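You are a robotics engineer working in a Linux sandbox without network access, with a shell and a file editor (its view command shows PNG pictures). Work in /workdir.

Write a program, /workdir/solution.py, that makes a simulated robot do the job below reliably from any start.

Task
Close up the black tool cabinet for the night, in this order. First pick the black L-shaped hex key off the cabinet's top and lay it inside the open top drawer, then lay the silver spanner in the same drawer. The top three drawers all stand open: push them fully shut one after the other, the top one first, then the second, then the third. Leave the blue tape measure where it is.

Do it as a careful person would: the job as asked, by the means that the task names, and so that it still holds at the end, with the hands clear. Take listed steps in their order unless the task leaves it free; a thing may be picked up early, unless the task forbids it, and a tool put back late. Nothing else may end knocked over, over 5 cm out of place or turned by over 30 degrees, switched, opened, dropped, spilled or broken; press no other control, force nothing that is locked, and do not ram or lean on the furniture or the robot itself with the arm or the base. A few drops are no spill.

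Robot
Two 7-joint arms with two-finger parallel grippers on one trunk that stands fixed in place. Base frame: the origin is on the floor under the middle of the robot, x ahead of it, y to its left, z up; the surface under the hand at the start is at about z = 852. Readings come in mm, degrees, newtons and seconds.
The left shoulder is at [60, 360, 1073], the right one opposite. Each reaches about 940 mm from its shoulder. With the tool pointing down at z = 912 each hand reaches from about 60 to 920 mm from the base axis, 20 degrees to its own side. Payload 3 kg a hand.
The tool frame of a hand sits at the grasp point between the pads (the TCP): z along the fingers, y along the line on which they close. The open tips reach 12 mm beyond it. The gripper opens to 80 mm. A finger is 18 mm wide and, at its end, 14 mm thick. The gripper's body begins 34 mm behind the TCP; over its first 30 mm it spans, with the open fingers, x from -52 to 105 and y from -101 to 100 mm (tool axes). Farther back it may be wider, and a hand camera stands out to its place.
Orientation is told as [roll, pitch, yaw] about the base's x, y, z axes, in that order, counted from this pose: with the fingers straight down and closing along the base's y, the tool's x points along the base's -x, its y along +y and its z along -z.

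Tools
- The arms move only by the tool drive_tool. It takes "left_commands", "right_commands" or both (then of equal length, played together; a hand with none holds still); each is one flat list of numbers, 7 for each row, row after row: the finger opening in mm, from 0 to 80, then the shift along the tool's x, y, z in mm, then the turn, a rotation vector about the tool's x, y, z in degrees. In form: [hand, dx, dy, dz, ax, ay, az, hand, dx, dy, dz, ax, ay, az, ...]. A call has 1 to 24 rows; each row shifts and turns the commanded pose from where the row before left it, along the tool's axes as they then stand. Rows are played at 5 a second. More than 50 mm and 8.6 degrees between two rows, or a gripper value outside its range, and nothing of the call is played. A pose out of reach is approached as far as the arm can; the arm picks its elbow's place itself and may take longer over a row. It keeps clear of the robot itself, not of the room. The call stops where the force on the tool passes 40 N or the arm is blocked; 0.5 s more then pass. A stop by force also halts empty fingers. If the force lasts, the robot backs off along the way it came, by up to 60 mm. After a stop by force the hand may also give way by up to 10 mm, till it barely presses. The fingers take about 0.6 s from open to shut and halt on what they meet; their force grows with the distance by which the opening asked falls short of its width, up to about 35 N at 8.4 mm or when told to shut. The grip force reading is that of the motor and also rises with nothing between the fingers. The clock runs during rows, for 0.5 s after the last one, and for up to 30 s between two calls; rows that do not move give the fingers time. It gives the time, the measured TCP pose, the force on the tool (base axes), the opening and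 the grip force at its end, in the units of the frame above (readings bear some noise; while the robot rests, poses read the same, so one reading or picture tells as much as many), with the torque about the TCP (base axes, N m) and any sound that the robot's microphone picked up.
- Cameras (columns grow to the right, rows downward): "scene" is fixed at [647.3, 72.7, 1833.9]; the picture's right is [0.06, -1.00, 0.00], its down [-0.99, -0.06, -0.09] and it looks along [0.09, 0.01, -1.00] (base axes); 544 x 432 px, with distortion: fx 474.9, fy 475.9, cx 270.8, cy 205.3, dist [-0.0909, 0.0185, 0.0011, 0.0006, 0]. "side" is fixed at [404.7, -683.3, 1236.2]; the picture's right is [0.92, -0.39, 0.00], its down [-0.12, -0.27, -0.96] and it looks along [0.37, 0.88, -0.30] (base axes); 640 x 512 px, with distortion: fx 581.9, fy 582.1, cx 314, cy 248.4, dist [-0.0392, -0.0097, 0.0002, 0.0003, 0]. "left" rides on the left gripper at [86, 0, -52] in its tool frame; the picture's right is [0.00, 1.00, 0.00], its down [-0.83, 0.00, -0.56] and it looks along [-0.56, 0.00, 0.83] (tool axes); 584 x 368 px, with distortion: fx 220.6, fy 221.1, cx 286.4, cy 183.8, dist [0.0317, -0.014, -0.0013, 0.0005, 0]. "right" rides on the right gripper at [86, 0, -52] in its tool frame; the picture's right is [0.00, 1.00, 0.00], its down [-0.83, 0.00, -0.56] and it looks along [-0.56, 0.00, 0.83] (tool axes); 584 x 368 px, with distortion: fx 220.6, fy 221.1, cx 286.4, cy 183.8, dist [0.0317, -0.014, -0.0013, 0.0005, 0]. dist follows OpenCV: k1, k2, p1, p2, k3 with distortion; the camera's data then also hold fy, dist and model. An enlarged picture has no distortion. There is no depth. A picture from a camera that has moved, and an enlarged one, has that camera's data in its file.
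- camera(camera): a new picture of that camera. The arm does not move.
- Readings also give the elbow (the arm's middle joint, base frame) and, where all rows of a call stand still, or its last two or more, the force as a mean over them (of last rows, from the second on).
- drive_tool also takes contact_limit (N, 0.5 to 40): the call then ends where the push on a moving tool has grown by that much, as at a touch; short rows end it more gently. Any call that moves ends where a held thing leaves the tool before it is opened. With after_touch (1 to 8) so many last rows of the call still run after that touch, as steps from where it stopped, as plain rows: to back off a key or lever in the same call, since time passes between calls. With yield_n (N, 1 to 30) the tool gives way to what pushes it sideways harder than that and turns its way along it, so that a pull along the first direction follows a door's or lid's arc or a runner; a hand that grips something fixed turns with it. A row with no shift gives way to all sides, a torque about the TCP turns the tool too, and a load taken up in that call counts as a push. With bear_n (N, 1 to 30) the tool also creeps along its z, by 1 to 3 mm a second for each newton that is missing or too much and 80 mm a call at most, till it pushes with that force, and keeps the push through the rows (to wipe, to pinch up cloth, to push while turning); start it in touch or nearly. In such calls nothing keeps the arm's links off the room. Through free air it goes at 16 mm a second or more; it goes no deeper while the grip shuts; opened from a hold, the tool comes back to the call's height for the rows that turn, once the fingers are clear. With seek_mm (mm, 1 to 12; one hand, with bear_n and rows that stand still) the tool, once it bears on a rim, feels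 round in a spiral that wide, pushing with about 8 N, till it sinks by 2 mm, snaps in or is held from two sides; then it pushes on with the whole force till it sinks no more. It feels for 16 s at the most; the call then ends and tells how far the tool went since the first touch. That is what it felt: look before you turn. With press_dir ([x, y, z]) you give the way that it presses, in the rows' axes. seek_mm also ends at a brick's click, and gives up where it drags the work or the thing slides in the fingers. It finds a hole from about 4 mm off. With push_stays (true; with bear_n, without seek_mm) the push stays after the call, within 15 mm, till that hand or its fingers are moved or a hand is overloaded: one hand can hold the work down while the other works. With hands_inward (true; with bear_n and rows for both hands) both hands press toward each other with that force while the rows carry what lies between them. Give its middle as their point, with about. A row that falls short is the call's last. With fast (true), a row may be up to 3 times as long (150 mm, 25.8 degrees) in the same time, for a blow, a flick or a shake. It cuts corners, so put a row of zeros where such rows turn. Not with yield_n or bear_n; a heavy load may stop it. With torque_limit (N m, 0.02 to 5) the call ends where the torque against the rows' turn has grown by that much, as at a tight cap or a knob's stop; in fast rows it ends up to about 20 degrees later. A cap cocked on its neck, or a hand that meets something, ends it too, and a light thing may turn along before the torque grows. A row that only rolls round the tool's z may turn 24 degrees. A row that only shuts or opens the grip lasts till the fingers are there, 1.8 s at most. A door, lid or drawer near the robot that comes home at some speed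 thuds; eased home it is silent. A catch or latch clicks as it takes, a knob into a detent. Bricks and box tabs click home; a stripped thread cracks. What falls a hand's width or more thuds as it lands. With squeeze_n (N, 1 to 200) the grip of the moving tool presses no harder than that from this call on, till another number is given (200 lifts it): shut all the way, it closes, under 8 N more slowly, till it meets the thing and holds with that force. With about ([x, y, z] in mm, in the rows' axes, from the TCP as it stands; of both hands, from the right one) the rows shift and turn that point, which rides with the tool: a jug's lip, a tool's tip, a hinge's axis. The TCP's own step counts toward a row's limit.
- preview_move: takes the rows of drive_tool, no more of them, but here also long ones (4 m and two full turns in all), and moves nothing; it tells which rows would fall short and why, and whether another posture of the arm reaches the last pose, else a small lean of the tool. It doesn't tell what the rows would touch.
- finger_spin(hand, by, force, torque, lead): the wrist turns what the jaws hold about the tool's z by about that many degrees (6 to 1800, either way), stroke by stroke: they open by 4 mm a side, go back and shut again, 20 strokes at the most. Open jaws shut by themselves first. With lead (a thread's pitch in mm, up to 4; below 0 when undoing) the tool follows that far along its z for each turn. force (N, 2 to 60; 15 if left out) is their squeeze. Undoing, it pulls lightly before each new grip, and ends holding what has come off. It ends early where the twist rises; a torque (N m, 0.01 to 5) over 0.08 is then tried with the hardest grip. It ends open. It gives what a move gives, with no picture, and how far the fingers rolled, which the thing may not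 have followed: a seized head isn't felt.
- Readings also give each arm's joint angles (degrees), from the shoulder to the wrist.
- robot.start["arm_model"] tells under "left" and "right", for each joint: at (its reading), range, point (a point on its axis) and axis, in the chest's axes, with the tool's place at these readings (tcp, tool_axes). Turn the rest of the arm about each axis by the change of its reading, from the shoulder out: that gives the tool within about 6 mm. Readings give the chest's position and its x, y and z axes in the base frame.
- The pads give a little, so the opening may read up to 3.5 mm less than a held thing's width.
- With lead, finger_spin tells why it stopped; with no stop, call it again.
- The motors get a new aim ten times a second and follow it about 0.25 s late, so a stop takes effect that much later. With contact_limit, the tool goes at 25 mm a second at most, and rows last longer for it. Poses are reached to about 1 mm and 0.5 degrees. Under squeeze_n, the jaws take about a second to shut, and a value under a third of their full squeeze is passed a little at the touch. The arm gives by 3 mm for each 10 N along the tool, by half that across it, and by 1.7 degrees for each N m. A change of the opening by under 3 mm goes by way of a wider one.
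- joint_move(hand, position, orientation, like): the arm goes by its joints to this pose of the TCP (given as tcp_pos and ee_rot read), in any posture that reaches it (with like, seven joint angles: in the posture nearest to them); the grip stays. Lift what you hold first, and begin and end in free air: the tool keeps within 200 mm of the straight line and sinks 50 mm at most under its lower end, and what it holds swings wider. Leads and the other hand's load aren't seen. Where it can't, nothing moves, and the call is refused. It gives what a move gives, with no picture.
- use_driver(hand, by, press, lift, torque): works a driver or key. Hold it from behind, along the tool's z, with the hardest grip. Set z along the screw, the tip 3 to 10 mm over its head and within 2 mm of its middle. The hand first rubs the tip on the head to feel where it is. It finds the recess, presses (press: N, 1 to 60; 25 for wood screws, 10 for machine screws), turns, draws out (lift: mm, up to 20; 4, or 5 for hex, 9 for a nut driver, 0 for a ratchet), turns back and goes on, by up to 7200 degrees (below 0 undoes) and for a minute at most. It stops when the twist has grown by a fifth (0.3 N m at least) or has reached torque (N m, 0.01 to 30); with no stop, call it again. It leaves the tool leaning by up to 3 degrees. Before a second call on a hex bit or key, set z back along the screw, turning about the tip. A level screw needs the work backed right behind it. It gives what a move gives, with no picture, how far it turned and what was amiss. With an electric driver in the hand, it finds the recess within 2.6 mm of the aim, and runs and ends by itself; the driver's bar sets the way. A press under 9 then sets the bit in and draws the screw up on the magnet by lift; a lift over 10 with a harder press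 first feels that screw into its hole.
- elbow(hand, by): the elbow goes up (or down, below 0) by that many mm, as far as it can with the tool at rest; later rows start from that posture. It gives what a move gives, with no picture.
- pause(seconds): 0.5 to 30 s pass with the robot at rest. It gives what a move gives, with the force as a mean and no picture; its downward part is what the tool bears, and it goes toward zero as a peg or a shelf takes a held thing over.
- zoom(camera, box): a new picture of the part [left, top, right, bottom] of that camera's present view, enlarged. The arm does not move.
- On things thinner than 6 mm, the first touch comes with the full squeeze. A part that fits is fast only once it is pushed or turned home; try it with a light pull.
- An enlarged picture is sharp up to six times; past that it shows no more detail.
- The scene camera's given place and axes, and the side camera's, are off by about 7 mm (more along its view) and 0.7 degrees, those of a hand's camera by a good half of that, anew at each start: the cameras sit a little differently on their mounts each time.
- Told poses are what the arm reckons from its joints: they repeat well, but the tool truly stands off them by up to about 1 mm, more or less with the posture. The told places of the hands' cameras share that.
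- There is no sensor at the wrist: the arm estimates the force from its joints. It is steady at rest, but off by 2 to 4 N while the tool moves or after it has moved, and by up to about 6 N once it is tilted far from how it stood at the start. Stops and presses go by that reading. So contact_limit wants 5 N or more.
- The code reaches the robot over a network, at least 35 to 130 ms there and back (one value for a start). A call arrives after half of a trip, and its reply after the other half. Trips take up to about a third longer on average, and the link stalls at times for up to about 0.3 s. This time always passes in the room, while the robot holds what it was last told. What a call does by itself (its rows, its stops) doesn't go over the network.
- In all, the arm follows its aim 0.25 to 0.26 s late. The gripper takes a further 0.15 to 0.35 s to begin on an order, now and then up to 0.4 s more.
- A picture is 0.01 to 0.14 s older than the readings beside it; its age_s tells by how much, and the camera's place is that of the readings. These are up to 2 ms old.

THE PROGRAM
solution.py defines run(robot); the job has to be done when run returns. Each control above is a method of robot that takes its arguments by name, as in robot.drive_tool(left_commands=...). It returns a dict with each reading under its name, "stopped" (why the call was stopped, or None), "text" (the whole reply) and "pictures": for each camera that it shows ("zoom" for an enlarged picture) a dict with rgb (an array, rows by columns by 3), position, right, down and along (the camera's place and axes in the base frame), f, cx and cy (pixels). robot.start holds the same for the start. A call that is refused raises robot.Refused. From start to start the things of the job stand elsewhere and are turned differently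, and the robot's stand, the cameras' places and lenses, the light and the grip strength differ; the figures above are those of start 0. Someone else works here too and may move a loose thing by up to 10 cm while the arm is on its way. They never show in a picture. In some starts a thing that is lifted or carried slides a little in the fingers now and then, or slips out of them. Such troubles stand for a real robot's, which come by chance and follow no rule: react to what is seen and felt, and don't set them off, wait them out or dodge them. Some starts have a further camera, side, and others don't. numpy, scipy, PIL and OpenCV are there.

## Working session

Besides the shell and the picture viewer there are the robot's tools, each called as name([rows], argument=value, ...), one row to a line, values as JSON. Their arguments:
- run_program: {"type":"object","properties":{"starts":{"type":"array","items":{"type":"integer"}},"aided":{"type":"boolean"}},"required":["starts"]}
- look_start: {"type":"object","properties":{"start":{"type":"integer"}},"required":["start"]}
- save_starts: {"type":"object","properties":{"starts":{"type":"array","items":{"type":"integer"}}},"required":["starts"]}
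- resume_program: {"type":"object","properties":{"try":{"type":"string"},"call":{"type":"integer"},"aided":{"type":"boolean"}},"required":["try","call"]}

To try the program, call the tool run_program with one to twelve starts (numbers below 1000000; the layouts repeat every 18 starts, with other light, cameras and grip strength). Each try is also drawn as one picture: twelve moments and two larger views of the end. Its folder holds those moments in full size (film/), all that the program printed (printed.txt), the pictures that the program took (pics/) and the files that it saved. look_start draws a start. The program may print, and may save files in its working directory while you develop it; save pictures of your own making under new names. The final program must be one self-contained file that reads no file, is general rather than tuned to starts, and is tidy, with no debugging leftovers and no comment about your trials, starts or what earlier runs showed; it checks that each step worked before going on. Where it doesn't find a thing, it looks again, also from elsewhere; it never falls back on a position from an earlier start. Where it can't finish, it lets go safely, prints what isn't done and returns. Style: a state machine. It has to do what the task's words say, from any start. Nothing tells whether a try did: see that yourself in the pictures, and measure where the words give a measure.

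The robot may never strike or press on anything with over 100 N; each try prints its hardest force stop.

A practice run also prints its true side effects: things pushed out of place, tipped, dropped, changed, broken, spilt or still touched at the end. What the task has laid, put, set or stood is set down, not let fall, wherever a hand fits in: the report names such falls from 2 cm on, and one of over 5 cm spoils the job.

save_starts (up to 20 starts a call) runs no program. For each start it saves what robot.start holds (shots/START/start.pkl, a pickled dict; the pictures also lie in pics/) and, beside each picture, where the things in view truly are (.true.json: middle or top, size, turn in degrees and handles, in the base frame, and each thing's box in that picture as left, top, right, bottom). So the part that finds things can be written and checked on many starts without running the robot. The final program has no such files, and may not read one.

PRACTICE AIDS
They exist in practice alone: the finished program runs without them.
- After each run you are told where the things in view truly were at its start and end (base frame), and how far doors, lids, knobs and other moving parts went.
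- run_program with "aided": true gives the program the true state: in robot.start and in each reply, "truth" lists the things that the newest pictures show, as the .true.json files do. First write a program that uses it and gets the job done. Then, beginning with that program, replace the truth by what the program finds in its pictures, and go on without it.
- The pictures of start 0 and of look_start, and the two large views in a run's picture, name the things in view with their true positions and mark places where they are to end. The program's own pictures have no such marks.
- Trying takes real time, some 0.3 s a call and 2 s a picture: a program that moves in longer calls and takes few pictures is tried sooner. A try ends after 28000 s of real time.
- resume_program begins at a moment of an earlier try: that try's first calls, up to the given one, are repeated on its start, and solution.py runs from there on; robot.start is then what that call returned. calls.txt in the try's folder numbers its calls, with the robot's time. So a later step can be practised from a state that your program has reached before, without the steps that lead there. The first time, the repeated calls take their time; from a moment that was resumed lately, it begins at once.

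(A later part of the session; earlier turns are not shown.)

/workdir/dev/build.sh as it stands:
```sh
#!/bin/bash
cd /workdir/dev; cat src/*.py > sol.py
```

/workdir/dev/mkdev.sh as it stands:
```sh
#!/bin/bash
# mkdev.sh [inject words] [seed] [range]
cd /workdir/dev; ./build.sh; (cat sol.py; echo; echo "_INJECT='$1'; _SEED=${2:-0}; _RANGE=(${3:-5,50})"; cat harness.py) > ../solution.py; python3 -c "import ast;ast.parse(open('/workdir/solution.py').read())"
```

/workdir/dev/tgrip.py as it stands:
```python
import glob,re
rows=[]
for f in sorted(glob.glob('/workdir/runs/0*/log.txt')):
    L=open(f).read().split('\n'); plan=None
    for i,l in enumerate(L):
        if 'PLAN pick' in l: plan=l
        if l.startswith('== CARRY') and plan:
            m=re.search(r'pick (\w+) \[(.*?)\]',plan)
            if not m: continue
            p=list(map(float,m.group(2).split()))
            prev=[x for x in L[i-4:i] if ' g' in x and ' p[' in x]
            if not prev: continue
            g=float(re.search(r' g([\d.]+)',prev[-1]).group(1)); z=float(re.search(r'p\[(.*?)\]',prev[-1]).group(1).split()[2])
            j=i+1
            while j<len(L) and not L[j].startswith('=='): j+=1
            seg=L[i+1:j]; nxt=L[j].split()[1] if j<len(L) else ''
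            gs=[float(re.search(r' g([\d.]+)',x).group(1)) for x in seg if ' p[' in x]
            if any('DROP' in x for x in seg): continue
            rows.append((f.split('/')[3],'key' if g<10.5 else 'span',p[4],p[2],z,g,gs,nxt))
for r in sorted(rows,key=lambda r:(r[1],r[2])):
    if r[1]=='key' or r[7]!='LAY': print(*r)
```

```bash
cd /workdir/dev; for s in 33 41 48; do echo == $s; grep -B9 -A16 "== RECOVER" ../runs/015_start$s/log.txt | grep -v "FIND tape\|pic" | cut -c1-165; done; cat mv0.txt mv1.txt; python3 tgrip.py | grep 015
```

```text
== 33
  HAS_LEFT False spanner s4.8 [77 -231] 264 z960 err[-3.5 -0.5] 0.5
== PINCH t98 call65
  #66 t100 r 5 p[77.1 -231.1 976.5 84.6 0.1] F[-1 -0 -0] g38.9 q[-2 42 0 70 0 68 -86]   
  #67 t102 r 16 p[76.9 -230.9 972.7 84.3 0.3] F[-0 -0 1] g38.9 q[-2 42 -0 71 -0 67 -86]  stopped in row 11 (right hand): CONTACT 
  TOUCH 0.7 F[-0.8 -0.9 0.8]
  #69 t105 r 3 p[77.0 -230.9 972.7 84.2 0.3] F[-1 -0 1] g12.5 q[-2 42 -0 71 -0 67 -86]   
== CARRY t106 call70
  #71 t108 r 4 p[78.0 -231.4 1004.2 84.3 -0.2] F[-0 -0 0] g5.9 q[-2 41 0 68 0 71 -86]   
== RECOVER t108 call71
  #72 t110 r 3 p[78.0 -231.3 1003.9 84.3 -0.2] F[-0 0 -0] g35.0 q[-2 41 0 68 0 71 -86]   
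  #73 t112 r 10 p[77.0 -231.4 1102.3 84.3 -0.2] F[-1 1 -2] g35.0 q[-2 41 0 54 -0 86 -86]   
  #74 t114 r 3 p[77.0 -231.4 1102.8 84.3 -0.3] F[-0 -1 -0] g79.9 q[-2 40 1 55 -0 85 -86]   
  FIND spanner s4.8 [82 -233] 263 z960 err[-2.6 -1.3] 0.1
== APPROACH t116 call76
  #77 t118 r J p[81.9 -232.6 1069.9 82.9 -0.2] F[0 -1 -0] g79.9 q[-2 41 0 58 -0 81 -85] dq[-0 -0 0 0 -0 -0 0]  
== AIM t119 call78
  CAB [-0.2 -0.4 0.1 1.2] doubt [0.8 1.1 0.2 1.1] [26, 12] [0.9 2.6 -4.1 0.3 -0.1 0.1]
  FIND spanner s4.9 [82 -232] 263 z960 err[-3.4 -1.0] 0.1
  #81 t122 r 3 p[81.9 -232.9 1071.1 83.0 -0.2] F[-0 -1 -1] g38.9 q[-2 41 0 58 -0 81 -85]   
== 41
  HAS_LEFT False hex key s4.0 [264 98] 223 z960 err[2.4 -0.4] 0.1
== PINCH t48 call34
  #35 t50 r 5 p[239.3 74.7 975.5 43.1 0.1] F[-0 0 -0] g35.0 q[-3 30 -20 92 12 60 -25]   
  #36 t52 r 14 p[239.2 74.9 972.3 43.1 0.1] F[0 2 1] g35.0 q[-3 30 -20 92 12 59 -25]  stopped in row 10 (right hand): CONTACT 
  TOUCH 0.3 F[-0.0 1.8 0.7]
  #38 t55 r 3 p[239.1 75.0 972.5 43.1 -0.4] F[1 1 1] g7.9 q[-3 30 -20 93 12 59 -25]   
== CARRY t56 call39
  #40 t57 r 4 p[239.3 75.4 1004.2 43.1 0.3] F[-0 1 -1] g0.0 q[-3 29 -20 90 11 63 -24]   
== RECOVER t57 call40
  #41 t59 r 3 p[239.2 75.2 1003.9 43.1 0.3] F[-1 1 -0] g31.0 q[-3 29 -20 90 11 63 -24]   
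  #42 t61 r 10 p[239.6 74.5 1102.9 43.1 0.3] F[0 1 0] g31.0 q[-4 25 -21 81 9 76 -23]   
  #43 t63 r 3 p[239.5 75.3 1102.6 43.1 0.3] F[-0 1 1] g79.9 q[-4 25 -21 81 9 76 -23]   
  FIND spanner s0.3 [397 27] 108 z960 err[-139.4 377.3] -168.5
  FIND hex key s3.7 [265 97] 223 z960 err[2.3 -1.0] -0.3
== APPROACH t64 call45
  #46 t68 r J p[240.0 74.3 1071.4 43.1 -0.1] F[0 2 -0] g79.9 q[-4 26 -20 85 9 71 -23] dq[-2 -0 2 0 -1 -0 0]  
== AIM t69 call47
  CAB [-2.4 0.8 -0.0 0.5] doubt [0.9 0.9 0.2 1.5] [26, 10] [0.9 -2.9 2.6 -0.1 0.0 -0.1]
  FIND spanner s0.5 [396 -14] 94 z960 err[-99.1 372.6] 177.9
  FIND hex key s3.9 [264 97] 223 z960 err[3.4 -1.0] 0.1
== 48
  HAS_LEFT False spanner s4.4 [145 -185] 78 z960 err[-0.2 -0.6] -0.1
== PINCH t124 call83
  #84 t126 r 5 p[145.1 -185.3 976.2 78.0 0.2] F[1 1 1] g39.4 q[4 48 2 60 -2 72 -72]   
  #85 t129 r 15 p[145.1 -184.6 973.3 78.5 -0.1] F[0 1 1] g39.4 q[4 48 2 61 -2 71 -72]  stopped in row 11 (right hand): CONTACT 
  TOUCH 1.4 F[0.7 0.7 1.0]
  #87 t132 r 3 p[145.2 -184.6 973.3 78.5 -0.1] F[1 0 1] g12.8 q[4 48 2 61 -2 71 -72]   
== CARRY t133 call88
  #89 t134 r 4 p[145.7 -185.9 1003.8 78.0 -0.3] F[-0 1 0] g0.0 q[4 47 2 57 -1 76 -72]   
== RECOVER t134 call89
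  #90 t136 r 3 p[145.5 -185.9 1003.6 78.0 -0.2] F[0 0 1] g34.9 q[4 47 2 57 -1 76 -72]   
  #91 t138 r 9 p[145.1 -185.7 1101.7 78.1 -0.0] F[-1 1 2] g34.9 q[5 54 2 31 -1 95 -72]   
  #92 t140 r 3 p[145.2 -185.9 1102.2 78.1 -0.0] F[1 -1 1] g80.0 q[5 55 2 30 -1 96 -72]   
  FIND spanner s4.3 [143 -185] 78 z960 err[-0.1 -0.9] -0.9
== APPROACH t141 call94
  #95 t145 r J p[85.4 -192.1 1110.7 78.0 -0.1] F[2 0 -0] g80.0 q[4 29 2 71 -1 79 -72] dq[-2 -0 2 0 -1 -0 1]  
  #96 t146 r J p[142.8 -186.1 1071.0 78.5 0.0] F[1 2 -0] g80.0 q[4 47 2 48 -2 85 -72] dq[-1 -0 2 0 -2 0 0]  
== AIM t147 call97
  CAB [1.0 -1.4 -0.3 -0.9] doubt [0.8 1.2 0.2 1.3] [26, 6] [2.1 -1.9 0.5 -0.1 0.3 0.2]
  FIND spanner s4.5 [143 -185] 78 z960 err[-0.1 -1.0] -1.0
0  P sP P sP P P P sP P P P sP
no tape 2
2  P P P sP P sP P P P sP P P
4  P sP P sP P P P sP P sP P sP
no tape 6
6  P P P P P P P P P P P P
no tape 8
8  P sP P P P sP P sP P sP P sP
no tape 10
10  P sP P sP P sP P sP P ssP P sP
no tape 12
12  P P P sP P sP P sP P P P P
14  P P P P P sP P sP P P P P
no tape 16
   FAIL 16 spanner spanner X [ 249. -107.] 114 []
16  P sP sP sP sP X sP sP sP P P sP
no tape 1
1  P P P sP P sP P P P P P sP
no tape 3
3  P sP P ssP sP sP P sP sP ssP sP sP
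5  P P P P P P P P P P P P
no tape 7
7  P P P P P P P P P P sP P
no tape 9
9  P sP P sP sP sP P sP P sP P sP
no tape 11
11  P P P P P P P sP P sP P sP
   FAIL 13 hex key hex key X [323.  60.] 30 [('spanner', [108.0, -161.0]), ('tape measure', [251.0, -89.0])]
   FAIL 13 hex key hex key X [335. 100.] 36 [('spanner', [108.0, -161.0]), ('tape measure', [251.0, -89.0])]
13  X P sP P P P X P sP P sP P
no tape 15
15  P P P sP P sP sP P sP P P sP
no tape 17
17  P P P P P P P P P P P P
015_start21 key -20.0 974.0 974.3 7.8 [7.8, 7.8, 7.8] LAY
015_start25 key -20.0 974.0 974.8 7.9 [7.9, 7.8, 7.8, 7.8] LAY
015_start43 key -20.0 974.0 974.6 7.8 [7.8, 7.8, 7.8, 7.8] LAY
015_start33 key -10.0 973.0 973.9 8.2 [8.2, 8.2, 8.2] LAY
015_start39 key -10.0 973.0 973.3 7.8 [7.8, 7.8, 7.8] LAY
015_start30 key -5.0 973.0 973.0 8.2 [8.2, 8.2, 8.2] LAY
015_start48 key -5.0 973.0 972.6 7.9 [7.9, 7.9, 7.9] LAY
015_start23 key 0.0 972.0 971.3 7.9 [7.9, 7.9, 7.9, 7.9] LAY
015_start32 key 0.0 972.0 972.1 8.0 [8.0, 8.0, 8.0] LAY
015_start36 key 0.0 972.0 972.6 7.8 [7.8, 7.8, 7.8] LAY
015_start41 key 0.0 972.0 972.5 7.9 [0.0] RECOVER
015_start41 key 0.0 972.0 972.5 7.9 [7.9, 7.9, 7.9, 7.9] LAY
015_start44 key 0.0 972.0 972.5 8.1 [8.1, 8.1, 8.1] LAY
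015_start33 span 0.0 972.0 972.7 12.5 [5.9] RECOVER
015_start48 span 0.0 972.0 973.3 12.8 [0.0] RECOVER
```

```bash
cd /workdir/dev; ./mkdev.sh "locate noshut" 3; grep -n "_INJECT *=\|_SEED *=" ../solution.py
```

```text
1672:_INJECT='locate noshut'; _SEED=3; _RANGE=(5,50)
```

run_program(starts=[54,53,50,42,23,57], aided=true)

```text
start 54: the program ran to its end; ended at 253 s after 159 calls; force stops 0; side effects: none; picture: runs/016_start54/film.png
truly, at the start (base frame, mm): large hex key middle [691.0, 276.0, 965.0], turned -129.0 degrees; top tool cabinet drawer inside top [764.0, 57.0, 852.0], turned -45.0 degrees; spanner middle [897.0, 154.0, 964.0], turned 87.0 degrees; top tool cabinet drawer middle [701.0, -6.0, 872.0], slid to 220.0 (shut 0.0, open 375.0); second tool cabinet drawer middle [786.0, 79.0, 779.0], slid to 100.0 (shut 0.0, open 375.0); third tool cabinet drawer middle [786.0, 79.0, 685.0], slid to 100.0 (shut 0.0, open 375.0); tape measure middle [803.0, 371.0, 993.0], turned -135.0 degrees
truly, at the end (base frame, mm): large hex key middle [608.0, 99.0, 857.0], turned -123.0 degrees; top tool cabinet drawer inside top [764.0, 57.0, 852.0], turned -45.0 degrees; spanner middle [659.0, 11.0, 856.0], turned 76.0 degrees; top tool cabinet drawer middle [701.0, -6.0, 872.0], slid to 220.0 (shut 0.0, open 375.0); second tool cabinet drawer middle [786.0, 79.0, 779.0], slid to 100.0 (shut 0.0, open 375.0); third tool cabinet drawer middle [786.0, 79.0, 685.0], slid to 100.0 (shut 0.0, open 375.0); lid middle [286.0, 753.0, 1186.0], turned -45.0 degrees; hand cleaner tub middle [286.0, 753.0, 1142.0], turned -45.0 degrees
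truly, parts that move: top tool cabinet drawer slides from 0 (shut) to 375 (open) mm: 220 at the start, 220 to 220 on the way, 220 at the end; second tool cabinet drawer slides from 0 (shut) to 375 (open) mm: 100 at the start, 100 to 100 on the way, 100 at the end; third tool cabinet drawer slides from 0 (shut) to 375 (open) mm: 100 at the start, 100 to 100 on the way, 100 at the end; fourth tool cabinet drawer slides from 0 (shut) to 375 (open) mm: 0 at the start, 0 to 0 on the way, 0 at the end
Not done: the top drawer isn't shut; the second drawer isn't shut; the third drawer isn't shut.
LOCA LOCA LOCA LOCA LOCA SURV SEEK APPR AIM PINC CARR LAY CONF APPR AIM SLID AIM APPR AIM SLID AIM APPR AIM PINC CARR LAY CONF STOP

start 53: the program ran to its end; ended at 192 s after 126 calls; force stops 0; side effects: none; picture: runs/016_start53/film.png
truly, at the start (base frame, mm): large hex key middle [808.0, -348.0, 965.0], turned 24.0 degrees; top tool cabinet drawer inside top [623.0, -340.0, 852.0], turned -135.0 degrees; spanner middle [696.0, -588.0, 964.0], turned -56.0 degrees; top tool cabinet drawer middle [559.0, -277.0, 872.0], slid to 220.0 (shut 0.0, open 375.0); second tool cabinet drawer middle [644.0, -361.0, 779.0], slid to 100.0 (shut 0.0, open 375.0); third tool cabinet drawer middle [644.0, -361.0, 685.0], slid to 100.0 (shut 0.0, open 375.0)
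truly, at the end (base frame, mm): large hex key middle [639.0, -217.0, 857.0], turned -27.0 degrees; top tool cabinet drawer inside top [623.0, -340.0, 852.0], turned -135.0 degrees; spanner middle [550.0, -275.0, 856.0], turned -14.0 degrees; top tool cabinet drawer middle [559.0, -277.0, 872.0], slid to 220.0 (shut 0.0, open 375.0); second tool cabinet drawer middle [644.0, -361.0, 779.0], slid to 100.0 (shut 0.0, open 375.0); third tool cabinet drawer middle [644.0, -361.0, 685.0], slid to 100.0 (shut 0.0, open 375.0)
truly, parts that move: top tool cabinet drawer slides from 0 (shut) to 375 (open) mm: 220 at the start, 220 to 220 on the way, 220 at the end; second tool cabinet drawer slides from 0 (shut) to 375 (open) mm: 100 at the start, 100 to 100 on the way, 100 at the end; third tool cabinet drawer slides from 0 (shut) to 375 (open) mm: 100 at the start, 100 to 100 on the way, 100 at the end
Not done: the top drawer isn't shut; the second drawer isn't shut; the third drawer isn't shut.
LOCA LOCA LOCA LOCA SURV SEEK APPR AIM PINC CARR LAY CONF APPR AIM SLID AIM APPR AIM PINC CARR LAY CONF STOP

start 50: the program ran to its end; ended at 184 s after 126 calls; force stops 0; side effects: none; picture: runs/016_start50/film.png
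truly, at the start (base frame, mm): large hex key middle [845.0, 263.0, 965.0], turned 40.0 degrees; top tool cabinet drawer inside top [681.0, 0.0, 852.0], turned -90.0 degrees; spanner middle [889.0, -81.0, 964.0], turned 9.0 degrees; top tool cabinet drawer middle [591.0, 0.0, 872.0], slid to 220.0 (shut 0.0, open 375.0); second tool cabinet drawer middle [711.0, 0.0, 779.0], slid to 100.0 (shut 0.0, open 375.0); tape measure middle [930.0, 150.0, 993.0], turned 180.0 degrees
truly, at the end (base frame, mm): large hex key middle [629.0, 207.0, 857.0], turned 78.0 degrees; top tool cabinet drawer inside top [681.0, 0.0, 852.0], turned -90.0 degrees; spanner middle [584.0, -38.0, 856.0], turned 19.0 degrees; top tool cabinet drawer middle [591.0, 0.0, 872.0], slid to 220.0 (shut 0.0, open 375.0); second tool cabinet drawer middle [711.0, 0.0, 779.0], slid to 100.0 (shut 0.0, open 375.0); third tool cabinet drawer middle [711.0, 0.0, 685.0], slid to 100.0 (shut 0.0, open 375.0)
truly, parts that move: top tool cabinet drawer slides from 0 (shut) to 375 (open) mm: 220 at the start, 220 to 220 on the way, 220 at the end; second tool cabinet drawer slides from 0 (shut) to 375 (open) mm: 100 at the start, 100 to 100 on the way, 100 at the end; third tool cabinet drawer slides from 0 (shut) to 375 (open) mm: 100 at the start, 100 to 100 on the way, 100 at the end
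Not done: the top drawer isn't shut; the second drawer isn't shut; the third drawer isn't shut.
LOCA LOCA LOCA LOCA SURV SEEK APPR AIM PINC CARR LAY CONF APPR AIM PINC CARR LAY CONF STOP

start 42: the program ran to its end; ended at 49 s after 35 calls; force stops 0; side effects: none; picture: runs/016_start42/film.png
truly, at the start (base frame, mm): large hex key middle [629.0, 460.0, 965.0], turned -156.0 degrees; top tool cabinet drawer inside top [623.0, 340.0, 852.0], turned -45.0 degrees; spanner middle [801.0, 405.0, 964.0], turned 12.0 degrees; top tool cabinet drawer middle [559.0, 277.0, 872.0], slid to 220.0 (shut 0.0, open 375.0); second tool cabinet drawer middle [644.0, 361.0, 779.0], slid to 100.0 (shut 0.0, open 375.0); third tool cabinet drawer middle [644.0, 361.0, 685.0], slid to 100.0 (shut 0.0, open 375.0)
truly, at the end (base frame, mm): large hex key middle [629.0, 460.0, 965.0], turned -156.0 degrees; top tool cabinet drawer inside top [623.0, 340.0, 852.0], turned -45.0 degrees; spanner middle [801.0, 405.0, 964.0], turned 12.0 degrees; top tool cabinet drawer middle [559.0, 277.0, 872.0], slid to 220.0 (shut 0.0, open 375.0); second tool cabinet drawer middle [644.0, 361.0, 779.0], slid to 100.0 (shut 0.0, open 375.0); third tool cabinet drawer middle [644.0, 361.0, 685.0], slid to 100.0 (shut 0.0, open 375.0); tool clamp switch middle [407.0, -888.0, 1093.0], turned to 0.0 degrees (shut 0.0, open 100.0); press main switch middle [407.0, -888.0, 975.0], turned to 90.0 degrees (shut 0.0, open 90.0); back gauge switch middle [331.0, -963.0, 1093.0], turned to 0.0 degrees (shut 0.0, open 90.0)
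truly, parts that move: top tool cabinet drawer slides from 0 (shut) to 375 (open) mm: 220 at the start, 220 to 220 on the way, 220 at the end; second tool cabinet drawer slides from 0 (shut) to 375 (open) mm: 100 at the start, 100 to 100 on the way, 100 at the end; third tool cabinet drawer slides from 0 (shut) to 375 (open) mm: 100 at the start, 100 to 100 on the way, 100 at the end; tool clamp switch turns from 0 (shut) to 100 (open) degrees: 0 at the start, 0 to 0 on the way, 0 at the end; press main switch turns from 0 (shut) to 90 (open) degrees: 90 at the start, 90 to 90 on the way, 90 at the end; back gauge switch turns from 0 (shut) to 90 (open) degrees: 0 at the start, 0 to 0 on the way, 0 at the end
Not done: the hex key isn't laid in the drawer; the spanner isn't laid in the drawer; the top drawer isn't shut; the second drawer isn't shut; the third drawer isn't shut.
LOCA LOCA LOCA LOCA LOCA GIVE

start 23: the program ran to its end; ended at 173 s after 117 calls; force stops 0; side effects: none; picture: runs/016_start23/film.png
truly, at the start (base frame, mm): large hex key middle [687.0, -612.0, 965.0], turned 178.0 degrees; top tool cabinet drawer inside top [482.0, -482.0, 852.0], turned -135.0 degrees; spanner middle [400.0, -608.0, 964.0], turned -129.0 degrees; top tool cabinet drawer middle [418.0, -418.0, 872.0], slid to 220.0 (shut 0.0, open 375.0); second tool cabinet drawer middle [503.0, -503.0, 779.0], slid to 100.0 (shut 0.0, open 375.0); third tool cabinet drawer middle [503.0, -503.0, 685.0], slid to 100.0 (shut 0.0, open 375.0); tape measure middle [596.0, -720.0, 993.0], turned 135.0 degrees
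truly, at the end (base frame, mm): large hex key middle [522.0, -324.0, 857.0], turned 147.0 degrees; top tool cabinet drawer inside top [482.0, -482.0, 852.0], turned -135.0 degrees; spanner middle [470.0, -346.0, 856.0], turned -63.0 degrees; top tool cabinet drawer middle [418.0, -418.0, 872.0], slid to 220.0 (shut 0.0, open 375.0); second tool cabinet drawer middle [503.0, -503.0, 779.0], slid to 100.0 (shut 0.0, open 375.0); third tool cabinet drawer middle [503.0, -503.0, 685.0], slid to 100.0 (shut 0.0, open 375.0)
truly, parts that move: top tool cabinet drawer slides from 0 (shut) to 375 (open) mm: 220 at the start, 220 to 220 on the way, 220 at the end; second tool cabinet drawer slides from 0 (shut) to 375 (open) mm: 100 at the start, 100 to 100 on the way, 100 at the end; third tool cabinet drawer slides from 0 (shut) to 375 (open) mm: 100 at the start, 100 to 100 on the way, 100 at the end; fourth tool cabinet drawer slides from 0 (shut) to 375 (open) mm: 0 at the start, 0 to 0 on the way, 0 at the end
Not done: the top drawer isn't shut; the second drawer isn't shut; the third drawer isn't shut.
LOCA LOCA LOCA LOCA SURV SEEK APPR AIM PINC CARR LAY CONF APPR AIM PINC CARR LAY CONF STOP

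start 57: the program ran to its end; ended at 480 s after 299 calls; force stops 0; side effects: spanner was dropped, not set down; spanner was let fall 5 cm into its place; picture: runs/016_start57/film.png
truly, at the start (base frame, mm): large hex key middle [918.0, 264.0, 965.0], turned 133.0 degrees; top tool cabinet drawer inside top [781.0, 0.0, 852.0], turned -90.0 degrees; spanner middle [857.0, -38.0, 964.0], turned 112.0 degrees; top tool cabinet drawer middle [691.0, 0.0, 872.0], slid to 220.0 (shut 0.0, open 375.0); second tool cabinet drawer middle [811.0, 0.0, 779.0], slid to 100.0 (shut 0.0, open 375.0)
truly, at the end (base frame, mm): large hex key middle [710.0, 144.0, 857.0], turned 162.0 degrees; top tool cabinet drawer inside top [781.0, 0.0, 852.0], turned -90.0 degrees; spanner middle [743.0, -168.0, 921.0], turned -151.0 degrees; top tool cabinet drawer middle [691.0, 0.0, 872.0], slid to 220.0 (shut 0.0, open 375.0); second tool cabinet drawer middle [811.0, 0.0, 779.0], slid to 100.0 (shut 0.0, open 375.0); third tool cabinet drawer middle [811.0, 0.0, 685.0], slid to 100.0 (shut 0.0, open 375.0)
truly, parts that move: top tool cabinet drawer slides from 0 (shut) to 375 (open) mm: 220 at the start, 220 to 220 on the way, 220 at the end; second tool cabinet drawer slides from 0 (shut) to 375 (open) mm: 100 at the start, 100 to 100 on the way, 100 at the end; third tool cabinet drawer slides from 0 (shut) to 375 (open) mm: 100 at the start, 100 to 100 on the way, 100 at the end
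Not done: the top drawer isn't shut; the second drawer isn't shut; the third drawer isn't shut. The spanner left the hand and wasn't seen again; it may not be in the drawer.
LOCA LOCA SURV SEEK APPR AIM SLID AIM APPR AIM PINC CARR LAY CONF APPR AIM SLID AIM APPR AIM SLID AIM APPR AIM SLID AIM APPR AIM SLID AIM APPR AIM SLID AIM APPR AIM PINC CARR RECO APPR AIM PINC CARR RECO SEEK SEEK STOP
```

```bash
cd /workdir/dev; for r in ../runs/016*; do echo $r; grep -E "SEARCH|OPENING|CAB|== (LOC|SUR|GIVE)" $r/log.txt | head -18 | cut -c1-110; done
```

```text
../runs/016_start23
== LOCATE t0 call0
  SEARCH 4.3
  SEARCH 5.2
  OPENING 0 232.0
  SEARCH 4.3
  OPENING 0 231.0
== LOCATE t18 call13
  SEARCH 2.0
  OPENING 0 201.0
== LOCATE t26 call18
  SEARCH 1.6
  OPENING 0 None
== LOCATE t31 call22
  SEARCH 4.6
  OPENING 0 208.0
  CAB [0.2 -1.2 -0.2 -12.0] doubt [4.2 3.0 0.3 80.0] [26, 31] [1.2 5.2 3.9 -0.2 -0.1 -0.0]
== SURVEY t46 call33
  CAB [-2.7 -1.4 -0.2 -1.0] doubt [1.0 1.1 0.2 1.6] [15, 16] [1.3 5.3 3.9 -0.1 -0.1 -0.0]
../runs/016_start42
== LOCATE t0 call0
  SEARCH 3.7
  SEARCH 3.7
  OPENING 0 221.0
  SEARCH 3.7
  OPENING 0 221.0
== LOCATE t11 call9
  SEARCH 4.1
  OPENING 0 201.0
== LOCATE t19 call14
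  SEARCH 3.8
  OPENING 0 195.0
== LOCATE t25 call18
  SEARCH 1.2
  OPENING 0 0.0
== LOCATE t37 call27
  SEARCH 1.5
  OPENING 0 0.0
../runs/016_start50
== LOCATE t0 call0
  SEARCH 5.7
  SEARCH 6.1
  OPENING 0 234.0
  SEARCH 5.7
  OPENING 0 235.0
== LOCATE t14 call10
  SEARCH 4.6
  OPENING 0 207.0
== LOCATE t23 call15
  SEARCH 2.4
  OPENING 0 206.0
== LOCATE t29 call19
  SEARCH 2.6
  OPENING 0 206.0
  CAB [2.5 -0.5 0.2 -14.0] doubt [6.2 2.1 0.5 80.0] [24, 12] [-1.2 1.5 5.1 0.0 -0.0 0.0]
== SURVEY t40 call28
  CAB [-0.2 0.4 -0.1 -0.1] doubt [1.4 2.1 0.3 1.9] [19, 19] [-0.6 1.5 7.6 -0.2 0.0 -0.1]
../runs/016_start53
== LOCATE t0 call0
  SEARCH 4.6
  SEARCH 4.6
  OPENING 0 229.0
  SEARCH 4.6
  OPENING 0 229.0
== LOCATE t13 call9
  SEARCH 1.9
  OPENING 0 205.0
== LOCATE t22 call14
  SEARCH 1.7
  OPENING 0 None
== LOCATE t26 call18
  SEARCH 4.2
  OPENING 0 206.0
  CAB [1.6 -0.2 0.1 -14.0] doubt [5.1 5.3 0.5 80.0] [26, 23] [2.7 1.5 -0.2 -0.1 0.0 -0.1]
== SURVEY t38 call27
  CAB [-0.3 -0.1 -0.1 0.1] doubt [0.9 0.8 0.2 1.3] [22, 19] [2.6 1.2 -0.5 -0.1 0.1 0.0]
../runs/016_start54
== LOCATE t0 call0
  SEARCH 5.0
  SEARCH 5.6
  OPENING 0 227.0
  SEARCH 5.0
  OPENING 0 227.0
== LOCATE t13 call9
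  SEARCH 3.9
  OPENING 0 206.0
== LOCATE t20 call13
  SEARCH 3.5
  OPENING 0 205.0
== LOCATE t25 call17
  SEARCH 2.1
  OPENING 0 0.0
== LOCATE t37 call25
  SEARCH 4.0
  OPENING 0 200.0
../runs/016_start57
== LOCATE t0 call0
  SEARCH 5.6
  SEARCH 6.3
  OPENING 0 214.0
  SEARCH 5.6
  OPENING 0 214.0
== LOCATE t13 call10
  SEARCH 3.9
  OPENING 0 192.0
  CAB [-25.5 -4.5 -0.4 -28.0] doubt [9.6 2.3 0.3 80.0] [26, 26] [-0.5 4.7 3.1 -0.2 -0.2 -0.4]
== SURVEY t22 call15
  CAB [-0.3 -3.8 -0.0 -0.5] doubt [1.2 2.2 0.2 1.8] [22, 19] [-1.0 -6.0 3.9 0.1 -0.1 -0.3]
  CAB [-0.0 -0.1 -0.1 0.1] doubt [0.7 0.8 0.1 1.7] [20, 10] [-0.9 3.9 3.6 -0.7 0.0 -0.5]
  CAB [-0.0 0.2 -0.1 0.1] doubt [0.6 0.7 0.1 1.7] [20, 8] [-1.1 4.0 3.5 -0.7 0.1 -0.5]
  CAB [-0.0 0.2 -0.1 0.1] doubt [0.6 0.6 0.1 1.7] [25, 8] [-1.1 4.0 3.6 -0.7 0.1 -0.6]
  CAB [0.1 0.2 -0.1 0.3] doubt [0.5 0.6 0.1 1.6] [25, 7] [-0.7 -6.0 4.2 0.0 -0.2 -0.2]
  CAB [0.2 0.1 -0.0 0.0] doubt [0.5 0.6 0.1 1.6] [24, 3] [-0.8 -6.0 4.2 0.0 -0.3 -0.3]
  CAB [0.1 0.1 -0.1 0.5] doubt [0.5 0.6 0.1 1.3] [18, 12] [-0.9 -6.0 4.3 -0.0 -0.3 -0.3]
```

```bash
cd /workdir/dev; n=$(grep -n "== CONFIRM" ../runs/016_start57/log.txt | head -1 | cut -d: -f1); sed -n "$n,\$p" ../runs/016_start57/log.txt | grep -E "==|PLAN|FIND span|TOUCH" | cut -c1-130 | head -75; n=$(grep -n "== PINCH" ../runs/016_start57/log.txt | sed -n 2p | cut -d: -f1); sed -n "$n,\$p" ../runs/016_start57/log.txt | grep -v "FIND tape" | cut -c1-175 | head -90
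```

```text
== CONFIRM t142 call87
== APPROACH t142 call88
  PLAN SLIDE right [81 -33 984 172 40] sw0.0 open0.0 cost48 -> [44 -212 984 150 40] n1 1.9s
== AIM t163 call101
  FIND spanner s4.3 [79 -39] 112 z960 err[-1.5 -0.7] 0.3
  PLAN SLIDE right [78 -39 984 172 40] sw0.0 open0.0 cost48 -> [44 -212 984 150 40] n1 1.8s
== SLIDE t172 call106
  TOUCH -2.6 F[-0.3 1.4 0.9]
== AIM t194 call116
  FIND spanner s4.3 [46 -207] 101 z960 err[-1.1 -0.7] -0.0
== APPROACH t194 call117
  PLAN SLIDE right [47 -203 983 71 -20] sw0.0 open0.0 cost40 -> [67 -139 983 49 -20] n1 1.9s
== AIM t203 call121
  FIND spanner s4.7 [46 -205] 102 z960 err[1.1 -0.8] 0.5
  PLAN SLIDE right [47 -201 983 72 -20] sw0.0 open0.0 cost43 -> [67 -139 983 50 -20] n1 1.7s
== SLIDE t211 call126
  TOUCH -2.8 F[-0.3 0.8 0.7]
== AIM t228 call135
  FIND spanner s4.8 [63 -146] 97 z960 err[0.7 -1.4] 0.8
== APPROACH t228 call136
  PLAN SLIDE right [66 -143 983 52 -20] sw0.0 open0.0 cost31 -> [68 -210 983 30 -20] n1 1.8s
== AIM t233 call138
  FIND spanner s4.7 [64 -147] 97 z960 err[0.2 -1.5] 0.8
  PLAN SLIDE right [66 -143 983 52 -20] sw0.0 open0.0 cost31 -> [68 -210 983 30 -20] n1 1.8s
== SLIDE t241 call143
  TOUCH -2.6 F[0.6 0.0 0.4]
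== AIM t258 call152
  FIND spanner s4.7 [66 -208] 94 z960 err[-0.0 -1.0] 1.1
== APPROACH t258 call153
  PLAN SLIDE right [68 -204 983 64 -20] sw0.0 open0.0 cost33 -> [68 -174 983 42 -20] n1 1.9s
== AIM t263 call155
  FIND spanner s4.6 [66 -207] 94 z960 err[0.5 -0.7] 0.5
  PLAN SLIDE right [68 -203 983 64 -20] sw0.0 open0.0 cost33 -> [68 -174 983 42 -20] n1 1.9s
== SLIDE t272 call160
  TOUCH -2.8 F[0.8 1.8 4.0]
== AIM t288 call169
  FIND spanner s4.8 [65 -178] 91 z960 err[0.3 -0.6] 1.2
== APPROACH t288 call170
  PLAN SLIDE right [67 -175 983 61 -20] sw0.0 open0.0 cost23 -> [47 -208 983 61 -20] n1 1.9s
== AIM t293 call172
  FIND spanner s4.5 [65 -177] 91 z960 err[1.3 -0.8] 0.8
  PLAN SLIDE right [67 -174 983 61 -20] sw0.0 open0.0 cost23 -> [47 -208 983 61 -20] n1 1.9s
== SLIDE t301 call177
  TOUCH -2.8 F[-0.6 -0.1 1.2]
== AIM t317 call186
  FIND spanner s4.6 [45 -210] 91 z960 err[0.5 -1.4] 0.5
== APPROACH t317 call187
  PLAN pick right [45 -184 974 -89 20] sw0.0 open28.0 cost34 -> [-124 -160 866 -30 20] n3 0.9s
== AIM t333 call197
  FIND spanner s4.1 [45 -213] 90 z960 err[-2.8 -1.4] -0.0
  PLAN pick right [45 -187 974 -90 20] sw0.0 open28.0 cost34 -> [-123 -160 866 -30 20] n3 0.3s
== PINCH t339 call203
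  TOUCH 0.3 F[1.1 0.8 -0.5]
== CARRY t348 call208
== RECOVER t349 call209
  FIND spanner s3.9 [45 -209] 94 z960 err[-2.3 -1.0] 0.2
== APPROACH t356 call214
  PLAN pick right [44 -196 974 -86 20] sw0.0 open28.0 cost43 -> [-112 -160 866 -18 20] n3 0.6s
== AIM t362 call217
  FIND spanner s4.1 [45 -209] 94 z960 err[-2.3 -1.1] 0.3
  PLAN pick right [43 -183 975 -86 25] sw0.0 open24.0 cost50 -> [-124 -160 867 -18 25] n3 0.5s
== PINCH t368 call223
  TOUCH 0.4 F[0.3 0.2 0.1]
== CARRY t377 call228
== RECOVER t381 call231
  FIND spanner s0.2 [-60 -231] 1 z852 err[47.9 44.1] 152.4
== SEEK t388 call236
  FIND spanner s0.6 [25 -149] 184 z960 err[-62.3 12.7] -25.0
  FIND spanner s0.4 [-46 -172] 348 z852 err[7.3 -0.1] 139.2
== SEEK t398 call244
  FIND spanner s0.5 [14 -143] 205 z960 err[-55.7 2.3] -4.0
  FIND spanner s0.6 [-33 -198] 53 z852 err[8.4 26.6] -156.0
  FIND spanner s0.3 [-116 262] 180 z852 err[-139.2 -415.6] -29.2
== STOP
== PINCH t339 call203
  #204 t341 r 4 p[45.6 -187.9 978.4 -90.1 20.0] F[2 1 -0] g28.2 q[6 49 4 59 18 69 93]   
  #205 t344 r 15 p[46.0 -188.1 974.7 -90.1 20.0] F[1 1 0] g28.2 q[6 49 4 60 18 68 92]  stopped in row 13 (right hand): CONTACT 
  TOUCH 0.3 F[1.1 0.8 -0.5]
  #207 t346 r 3 p[46.0 -187.9 974.7 -90.1 19.9] F[1 1 -1] g13.2 q[6 49 4 60 18 68 92]   
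== CARRY t348 call208
  #209 t349 r 4 p[45.6 -187.8 1006.5 -90.1 19.9] F[1 -0 -2] g0.0 q[6 49 4 57 17 73 94]   
== RECOVER t349 call209
  #210 t351 r 3 p[45.6 -187.7 1006.6 -90.1 19.9] F[1 -0 -1] g35.1 q[6 49 4 57 17 73 94]   
  #211 t353 r 9 p[44.7 -213.0 1100.2 -90.1 19.9] F[0 2 -1] g35.1 q[4 50 4 40 17 87 96]   
  #212 t355 r 3 p[45.0 -213.1 1100.5 -90.1 19.9] F[1 2 -1] g80.1 q[4 50 4 40 17 87 96]   
  #214 pic21 camera right
  FIND None
  FIND spanner s3.9 [45 -209] 94 z960 err[-2.3 -1.0] 0.2
== APPROACH t356 call214
  PLAN pick right [44 -196 974 -86 20] sw0.0 open28.0 cost43 -> [-112 -160 866 -18 20] n3 0.6s
  #215 t359 r J p[-22.4 -234.6 1109.7 -85.6 0.1] F[1 0 -1] g80.1 q[12 29 -3 72 2 79 95] dq[2 -0 -3 0 2 -0 -1]  
  #216 t361 r J p[46.0 -221.9 1068.9 -85.8 20.1] F[-0 0 -1] g80.1 q[3 50 4 44 17 85 90] dq[-1 -0 1 1 -1 -0 0]  
== AIM t362 call217
  #218 pic22 camera right
  CAB [0.2 -0.3 -0.0 1.0] doubt [0.4 0.5 0.1 1.1] [23, 2] [-1.5 -6.0 4.0 -0.0 -0.2 -0.3]
  FIND None
  FIND spanner s4.1 [45 -209] 94 z960 err[-2.3 -1.1] 0.3
  PLAN pick right [43 -183 975 -86 25] sw0.0 open24.0 cost50 -> [-124 -160 867 -18 25] n3 0.5s
  #220 t365 r 3 p[46.0 -221.4 1069.3 -85.8 20.1] F[-0 0 -1] g23.7 q[4 50 4 44 17 85 90]   
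  #221 t367 r 10 p[43.1 -182.7 997.6 -85.7 25.0] F[1 -1 -1] g23.7 q[4 50 6 56 21 74 88]   
  #223 pic23 camera right
  HAS_LEFT False spanner s4.1 [45 -209] 94 z960 err[-2.3 -1.1] 0.3
== PINCH t368 call223
  #224 t370 r 4 p[43.3 -182.8 978.8 -85.8 25.0] F[1 0 0] g23.7 q[4 50 6 58 22 71 87]   
  #225 t373 r 15 p[43.0 -183.3 975.1 -85.7 25.0] F[0 0 1] g23.7 q[4 50 6 58 22 71 86]  stopped in row 12 (right hand): CONTACT 
  TOUCH 0.4 F[0.3 0.2 0.1]
  #227 t376 r 3 p[43.2 -183.3 975.3 -85.2 25.0] F[1 1 0] g13.2 q[4 51 6 58 22 71 86]   
== CARRY t377 call228
  #229 t378 r 4 p[43.0 -183.1 1006.5 -85.7 25.0] F[1 1 -3] g13.2 q[4 50 6 56 21 74 88]   
  #230 t380 r J p[-40.8 -171.1 1006.6 -51.8 24.9] F[0 1 -1] g0.0 q[7 40 3 69 20 83 58] dq[-0 -0 0 1 -0 -0 -0]  
  #231 t381 r J p[-40.3 -171.2 1006.5 -52.1 24.9] F[-0 1 -2] g0.0 q[7 40 3 69 20 83 58] dq[-5 9 1 -13 8 -5 28] stopped (right hand): the held thing left the tool 
== RECOVER t381 call231
  #232 t382 r 3 p[-40.3 -170.8 1006.7 -52.0 24.9] F[0 1 -1] g35.1 q[7 40 3 69 20 83 58]   
  #233 t385 r 9 p[-21.4 -196.0 1099.2 -52.1 24.8] F[1 0 -2] g35.1 q[5 46 4 46 19 101 61]   
  #234 t387 r 3 p[-21.4 -196.0 1099.0 -52.1 24.9] F[1 0 -2] g80.1 q[5 46 4 46 19 101 61]   
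  #236 pic24 camera right
  FIND spanner s0.2 [-60 -231] 1 z852 err[47.9 44.1] 152.4
  FIND hex key s0.7 [-78 -201] 31 z852 err[-113.9 319.0] -131.0
  FIND None
  FIND None
== SEEK t388 call236
  #237 t391 r J p[-102.2 -263.6 1119.7 -47.8 20.0] F[0 2 -1] g80.1 q[3 20 1 83 15 90 50] dq[1 -0 -2 0 1 0 -0]  
  #238 t393 r J p[-183.0 -329.6 1140.5 -43.2 14.9] F[-0 -1 -2] g80.1 q[1 3 -1 104 10 85 41] dq[2 -0 -2 0 0 -0 -0]  
  #239 t394 r J p[-262.6 -395.7 1161.1 -38.7 9.8] F[1 2 -1] g80.1 q[-6 -13 -1 119 5 83 31] dq[0 -0 -0 0 -0 -0 -0]  
  #240 t396 r J p[-344.1 -463.0 1182.0 -34.4 5.0] F[1 2 -1] g80.1 q[-15 -28 -1 129 2 83 18] dq[1 -0 -0 0 0 -0 0]  
  #241 t397 r J p[-424.5 -529.4 1202.9 -30.0 -0.1] F[1 -0 -2] g80.1 q[-29 -40 -1 136 -0 84 0] dq[1 -0 -1 0 -0 -0 1]  
  #243 pic25 zoom scene
  FIND spanner s0.6 [25 -149] 184 z960 err[-62.3 12.7] -25.0
  #244 pic26 zoom scene
  FIND spanner s0.4 [-46 -172] 348 z852 err[7.3 -0.1] 139.2
  FIND hex key s3.6 [-13 147] 162 z852 err[-2.4 -1.3] 0.4
== SEEK t398 call244
  #245 t402 l J p[-346.5 481.4 1192.7 0.2 4.9] F[1 0 0] g80.1 q[-19 -27 2 127 -1 85 -18] dq[-2 -0 1 0 0 -0 -1]  
  #246 t403 l J p[-267.0 432.7 1182.4 -30.1 10.1] F[-1 1 2] g80.1 q[-7 -13 1 116 -6 86 -36] dq[-0 0 0 -0 -0 0 -0]  
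  #247 t406 l J p[-186.9 383.4 1171.2 -59.5 14.8] F[1 -0 1] g80.1 q[-2 -0 4 104 -12 85 -56] dq[-4 0 4 -0 -0 0 0]  
  #248 t407 l J p[-107.7 335.9 1160.9 -89.9 19.5] F[-0 -1 0] g80.1 q[10 10 -2 93 -19 80 -78] dq[-1 0 1 0 -0 0 0]  
  #249 t408 l J p[-28.2 286.3 1150.1 -119.8 24.4] F[1 -0 1] g80.1 q[16 20 -5 84 -23 70 -102] dq[-0 0 0 -0 -0 0 0]  
  #250 t410 l J p[51.3 238.5 1139.5 -150.1 29.3] F[-1 -1 0] g80.1 q[15 30 -4 74 -21 56 -129] dq[-1 -0 2 0 -1 -0 0]  
  #251 t411 l J p[129.6 189.9 1129.3 -180.2 34.1] F[-0 -1 0] g80.1 q[12 47 -0 52 -9 48 -164] dq[-1 -0 2 0 -1 -0 0]  
  #253 pic27 camera left
  CAB [0.2 -0.3 -0.0 1.0] doubt [0.4 0.4 0.1 1.1] [20, 8] [-1.0 3.9 3.7 -0.8 0.0 -0.5]
  FIND None
  FIND None
  FIND None
  #254 t415 l J p[70.4 96.5 1129.3 -180.2 34.1] F[-1 -1 1] g80.1 q[21 37 -2 68 -15 44 -152] dq[-1 -0 2 0 -1 -0 1]  
  #255 t416 l J p[10.4 1.1 1129.9 -180.1 34.2] F[-0 -1 2] g80.1 q[30 33 -2 73 -20 45 -141] dq[-2 -0 2 0 -2 -0 1]  
  #257 pic28 camera left
  CAB [0.2 -0.2 -0.1 1.0] doubt [0.4 0.4 0.1 1.1] [26, 5] [-1.0 3.7 3.7 -0.8 0.0 -0.5]
  FIND None
  FIND None
  FIND None
  FIND None
  #258 t421 l J p[-51.4 77.3 1141.0 -150.2 29.5] F[1 -1 1] g80.1 q[36 22 -9 86 -25 59 -112] dq[2 -0 -2 0 1 -1 -0]  
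  #259 t423 l J p[-114.7 151.4 1150.6 -120.2 24.3] F[-0 -1 1] g80.1 q[29 12 -4 93 -24 74 -88] dq[-0 -0 0 0 -0 -0 0]  
  #260 t425 l J p[-175.6 227.0 1161.2 -90.3 19.6] F[1 -0 0] g80.1 q[26 3 -7 101 -18 83 -67] dq[6 0 -6 -0 0 -0 -0]  
  #261 t426 l J p[-238.4 302.5 1171.4 -60.0 14.7] F[1 -1 1] g80.1 q[12 -8 -0 112 -11 86 -47] dq[1 0 -1 -0 -0 0 0]  
  #262 t428 l J p[-300.8 377.9 1181.3 -29.8 9.5] F[1 -1 2] g80.1 q[-0 -20 0 122 -5 86 -30] dq[1 -0 -1 0 0 -0 0]  
  #263 t429 l J p[-362.5 453.9 1192.7 0.1 4.6] F[1 -1 2] g80.1 q[-14 -32 -0 131 -1 85 -14] dq[1 -0 -1 0 -0 -0 0]  
  #264 t430 l J p[-425.5 529.2 1202.7 30.4 -0.1] F[1 1 1] g80.1 q[-29 -40 -1 136 -0 84 1] dq[1 -0 -1 0 -0 -0 1]  
  #266 t433 r J p[-344.9 -481.6 1192.3 0.1 4.9] F[1 2 -0] g80.1 q[-19 -27 1 127 -1 84 -18] dq[-1 -0 1 -0 1 0 -1]  
  #267 t435 r J p[-265.7 -433.0 1181.4 30.1 9.9] F[-0 0 -1] g80.1 q[-7 -13 0 116 -6 86 -36] dq[0 0 -0 -0 -0 0 0]  
  #268 t436 r J p[-186.4 -383.9 1170.9 60.0 14.4] F[-1 1 0] g80.1 q[-2 -1 4 104 -12 85 -56] dq[-4 0 4 0 0 0 -0]  
  #269 t437 r J p[-107.5 -335.3 1160.8 90.2 19.5] F[-2 1 -1] g80.1 q[9 10 -1 93 -19 80 -78] dq[-2 -0 2 0 -0 0 0]  
  #270 t439 r J p[-28.1 -286.7 1150.7 120.0 24.2] F[-1 1 0] g80.1 q[14 20 -3 84 -23 70 -102] dq[-2 0 2 -0 -1 0 1]  
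```

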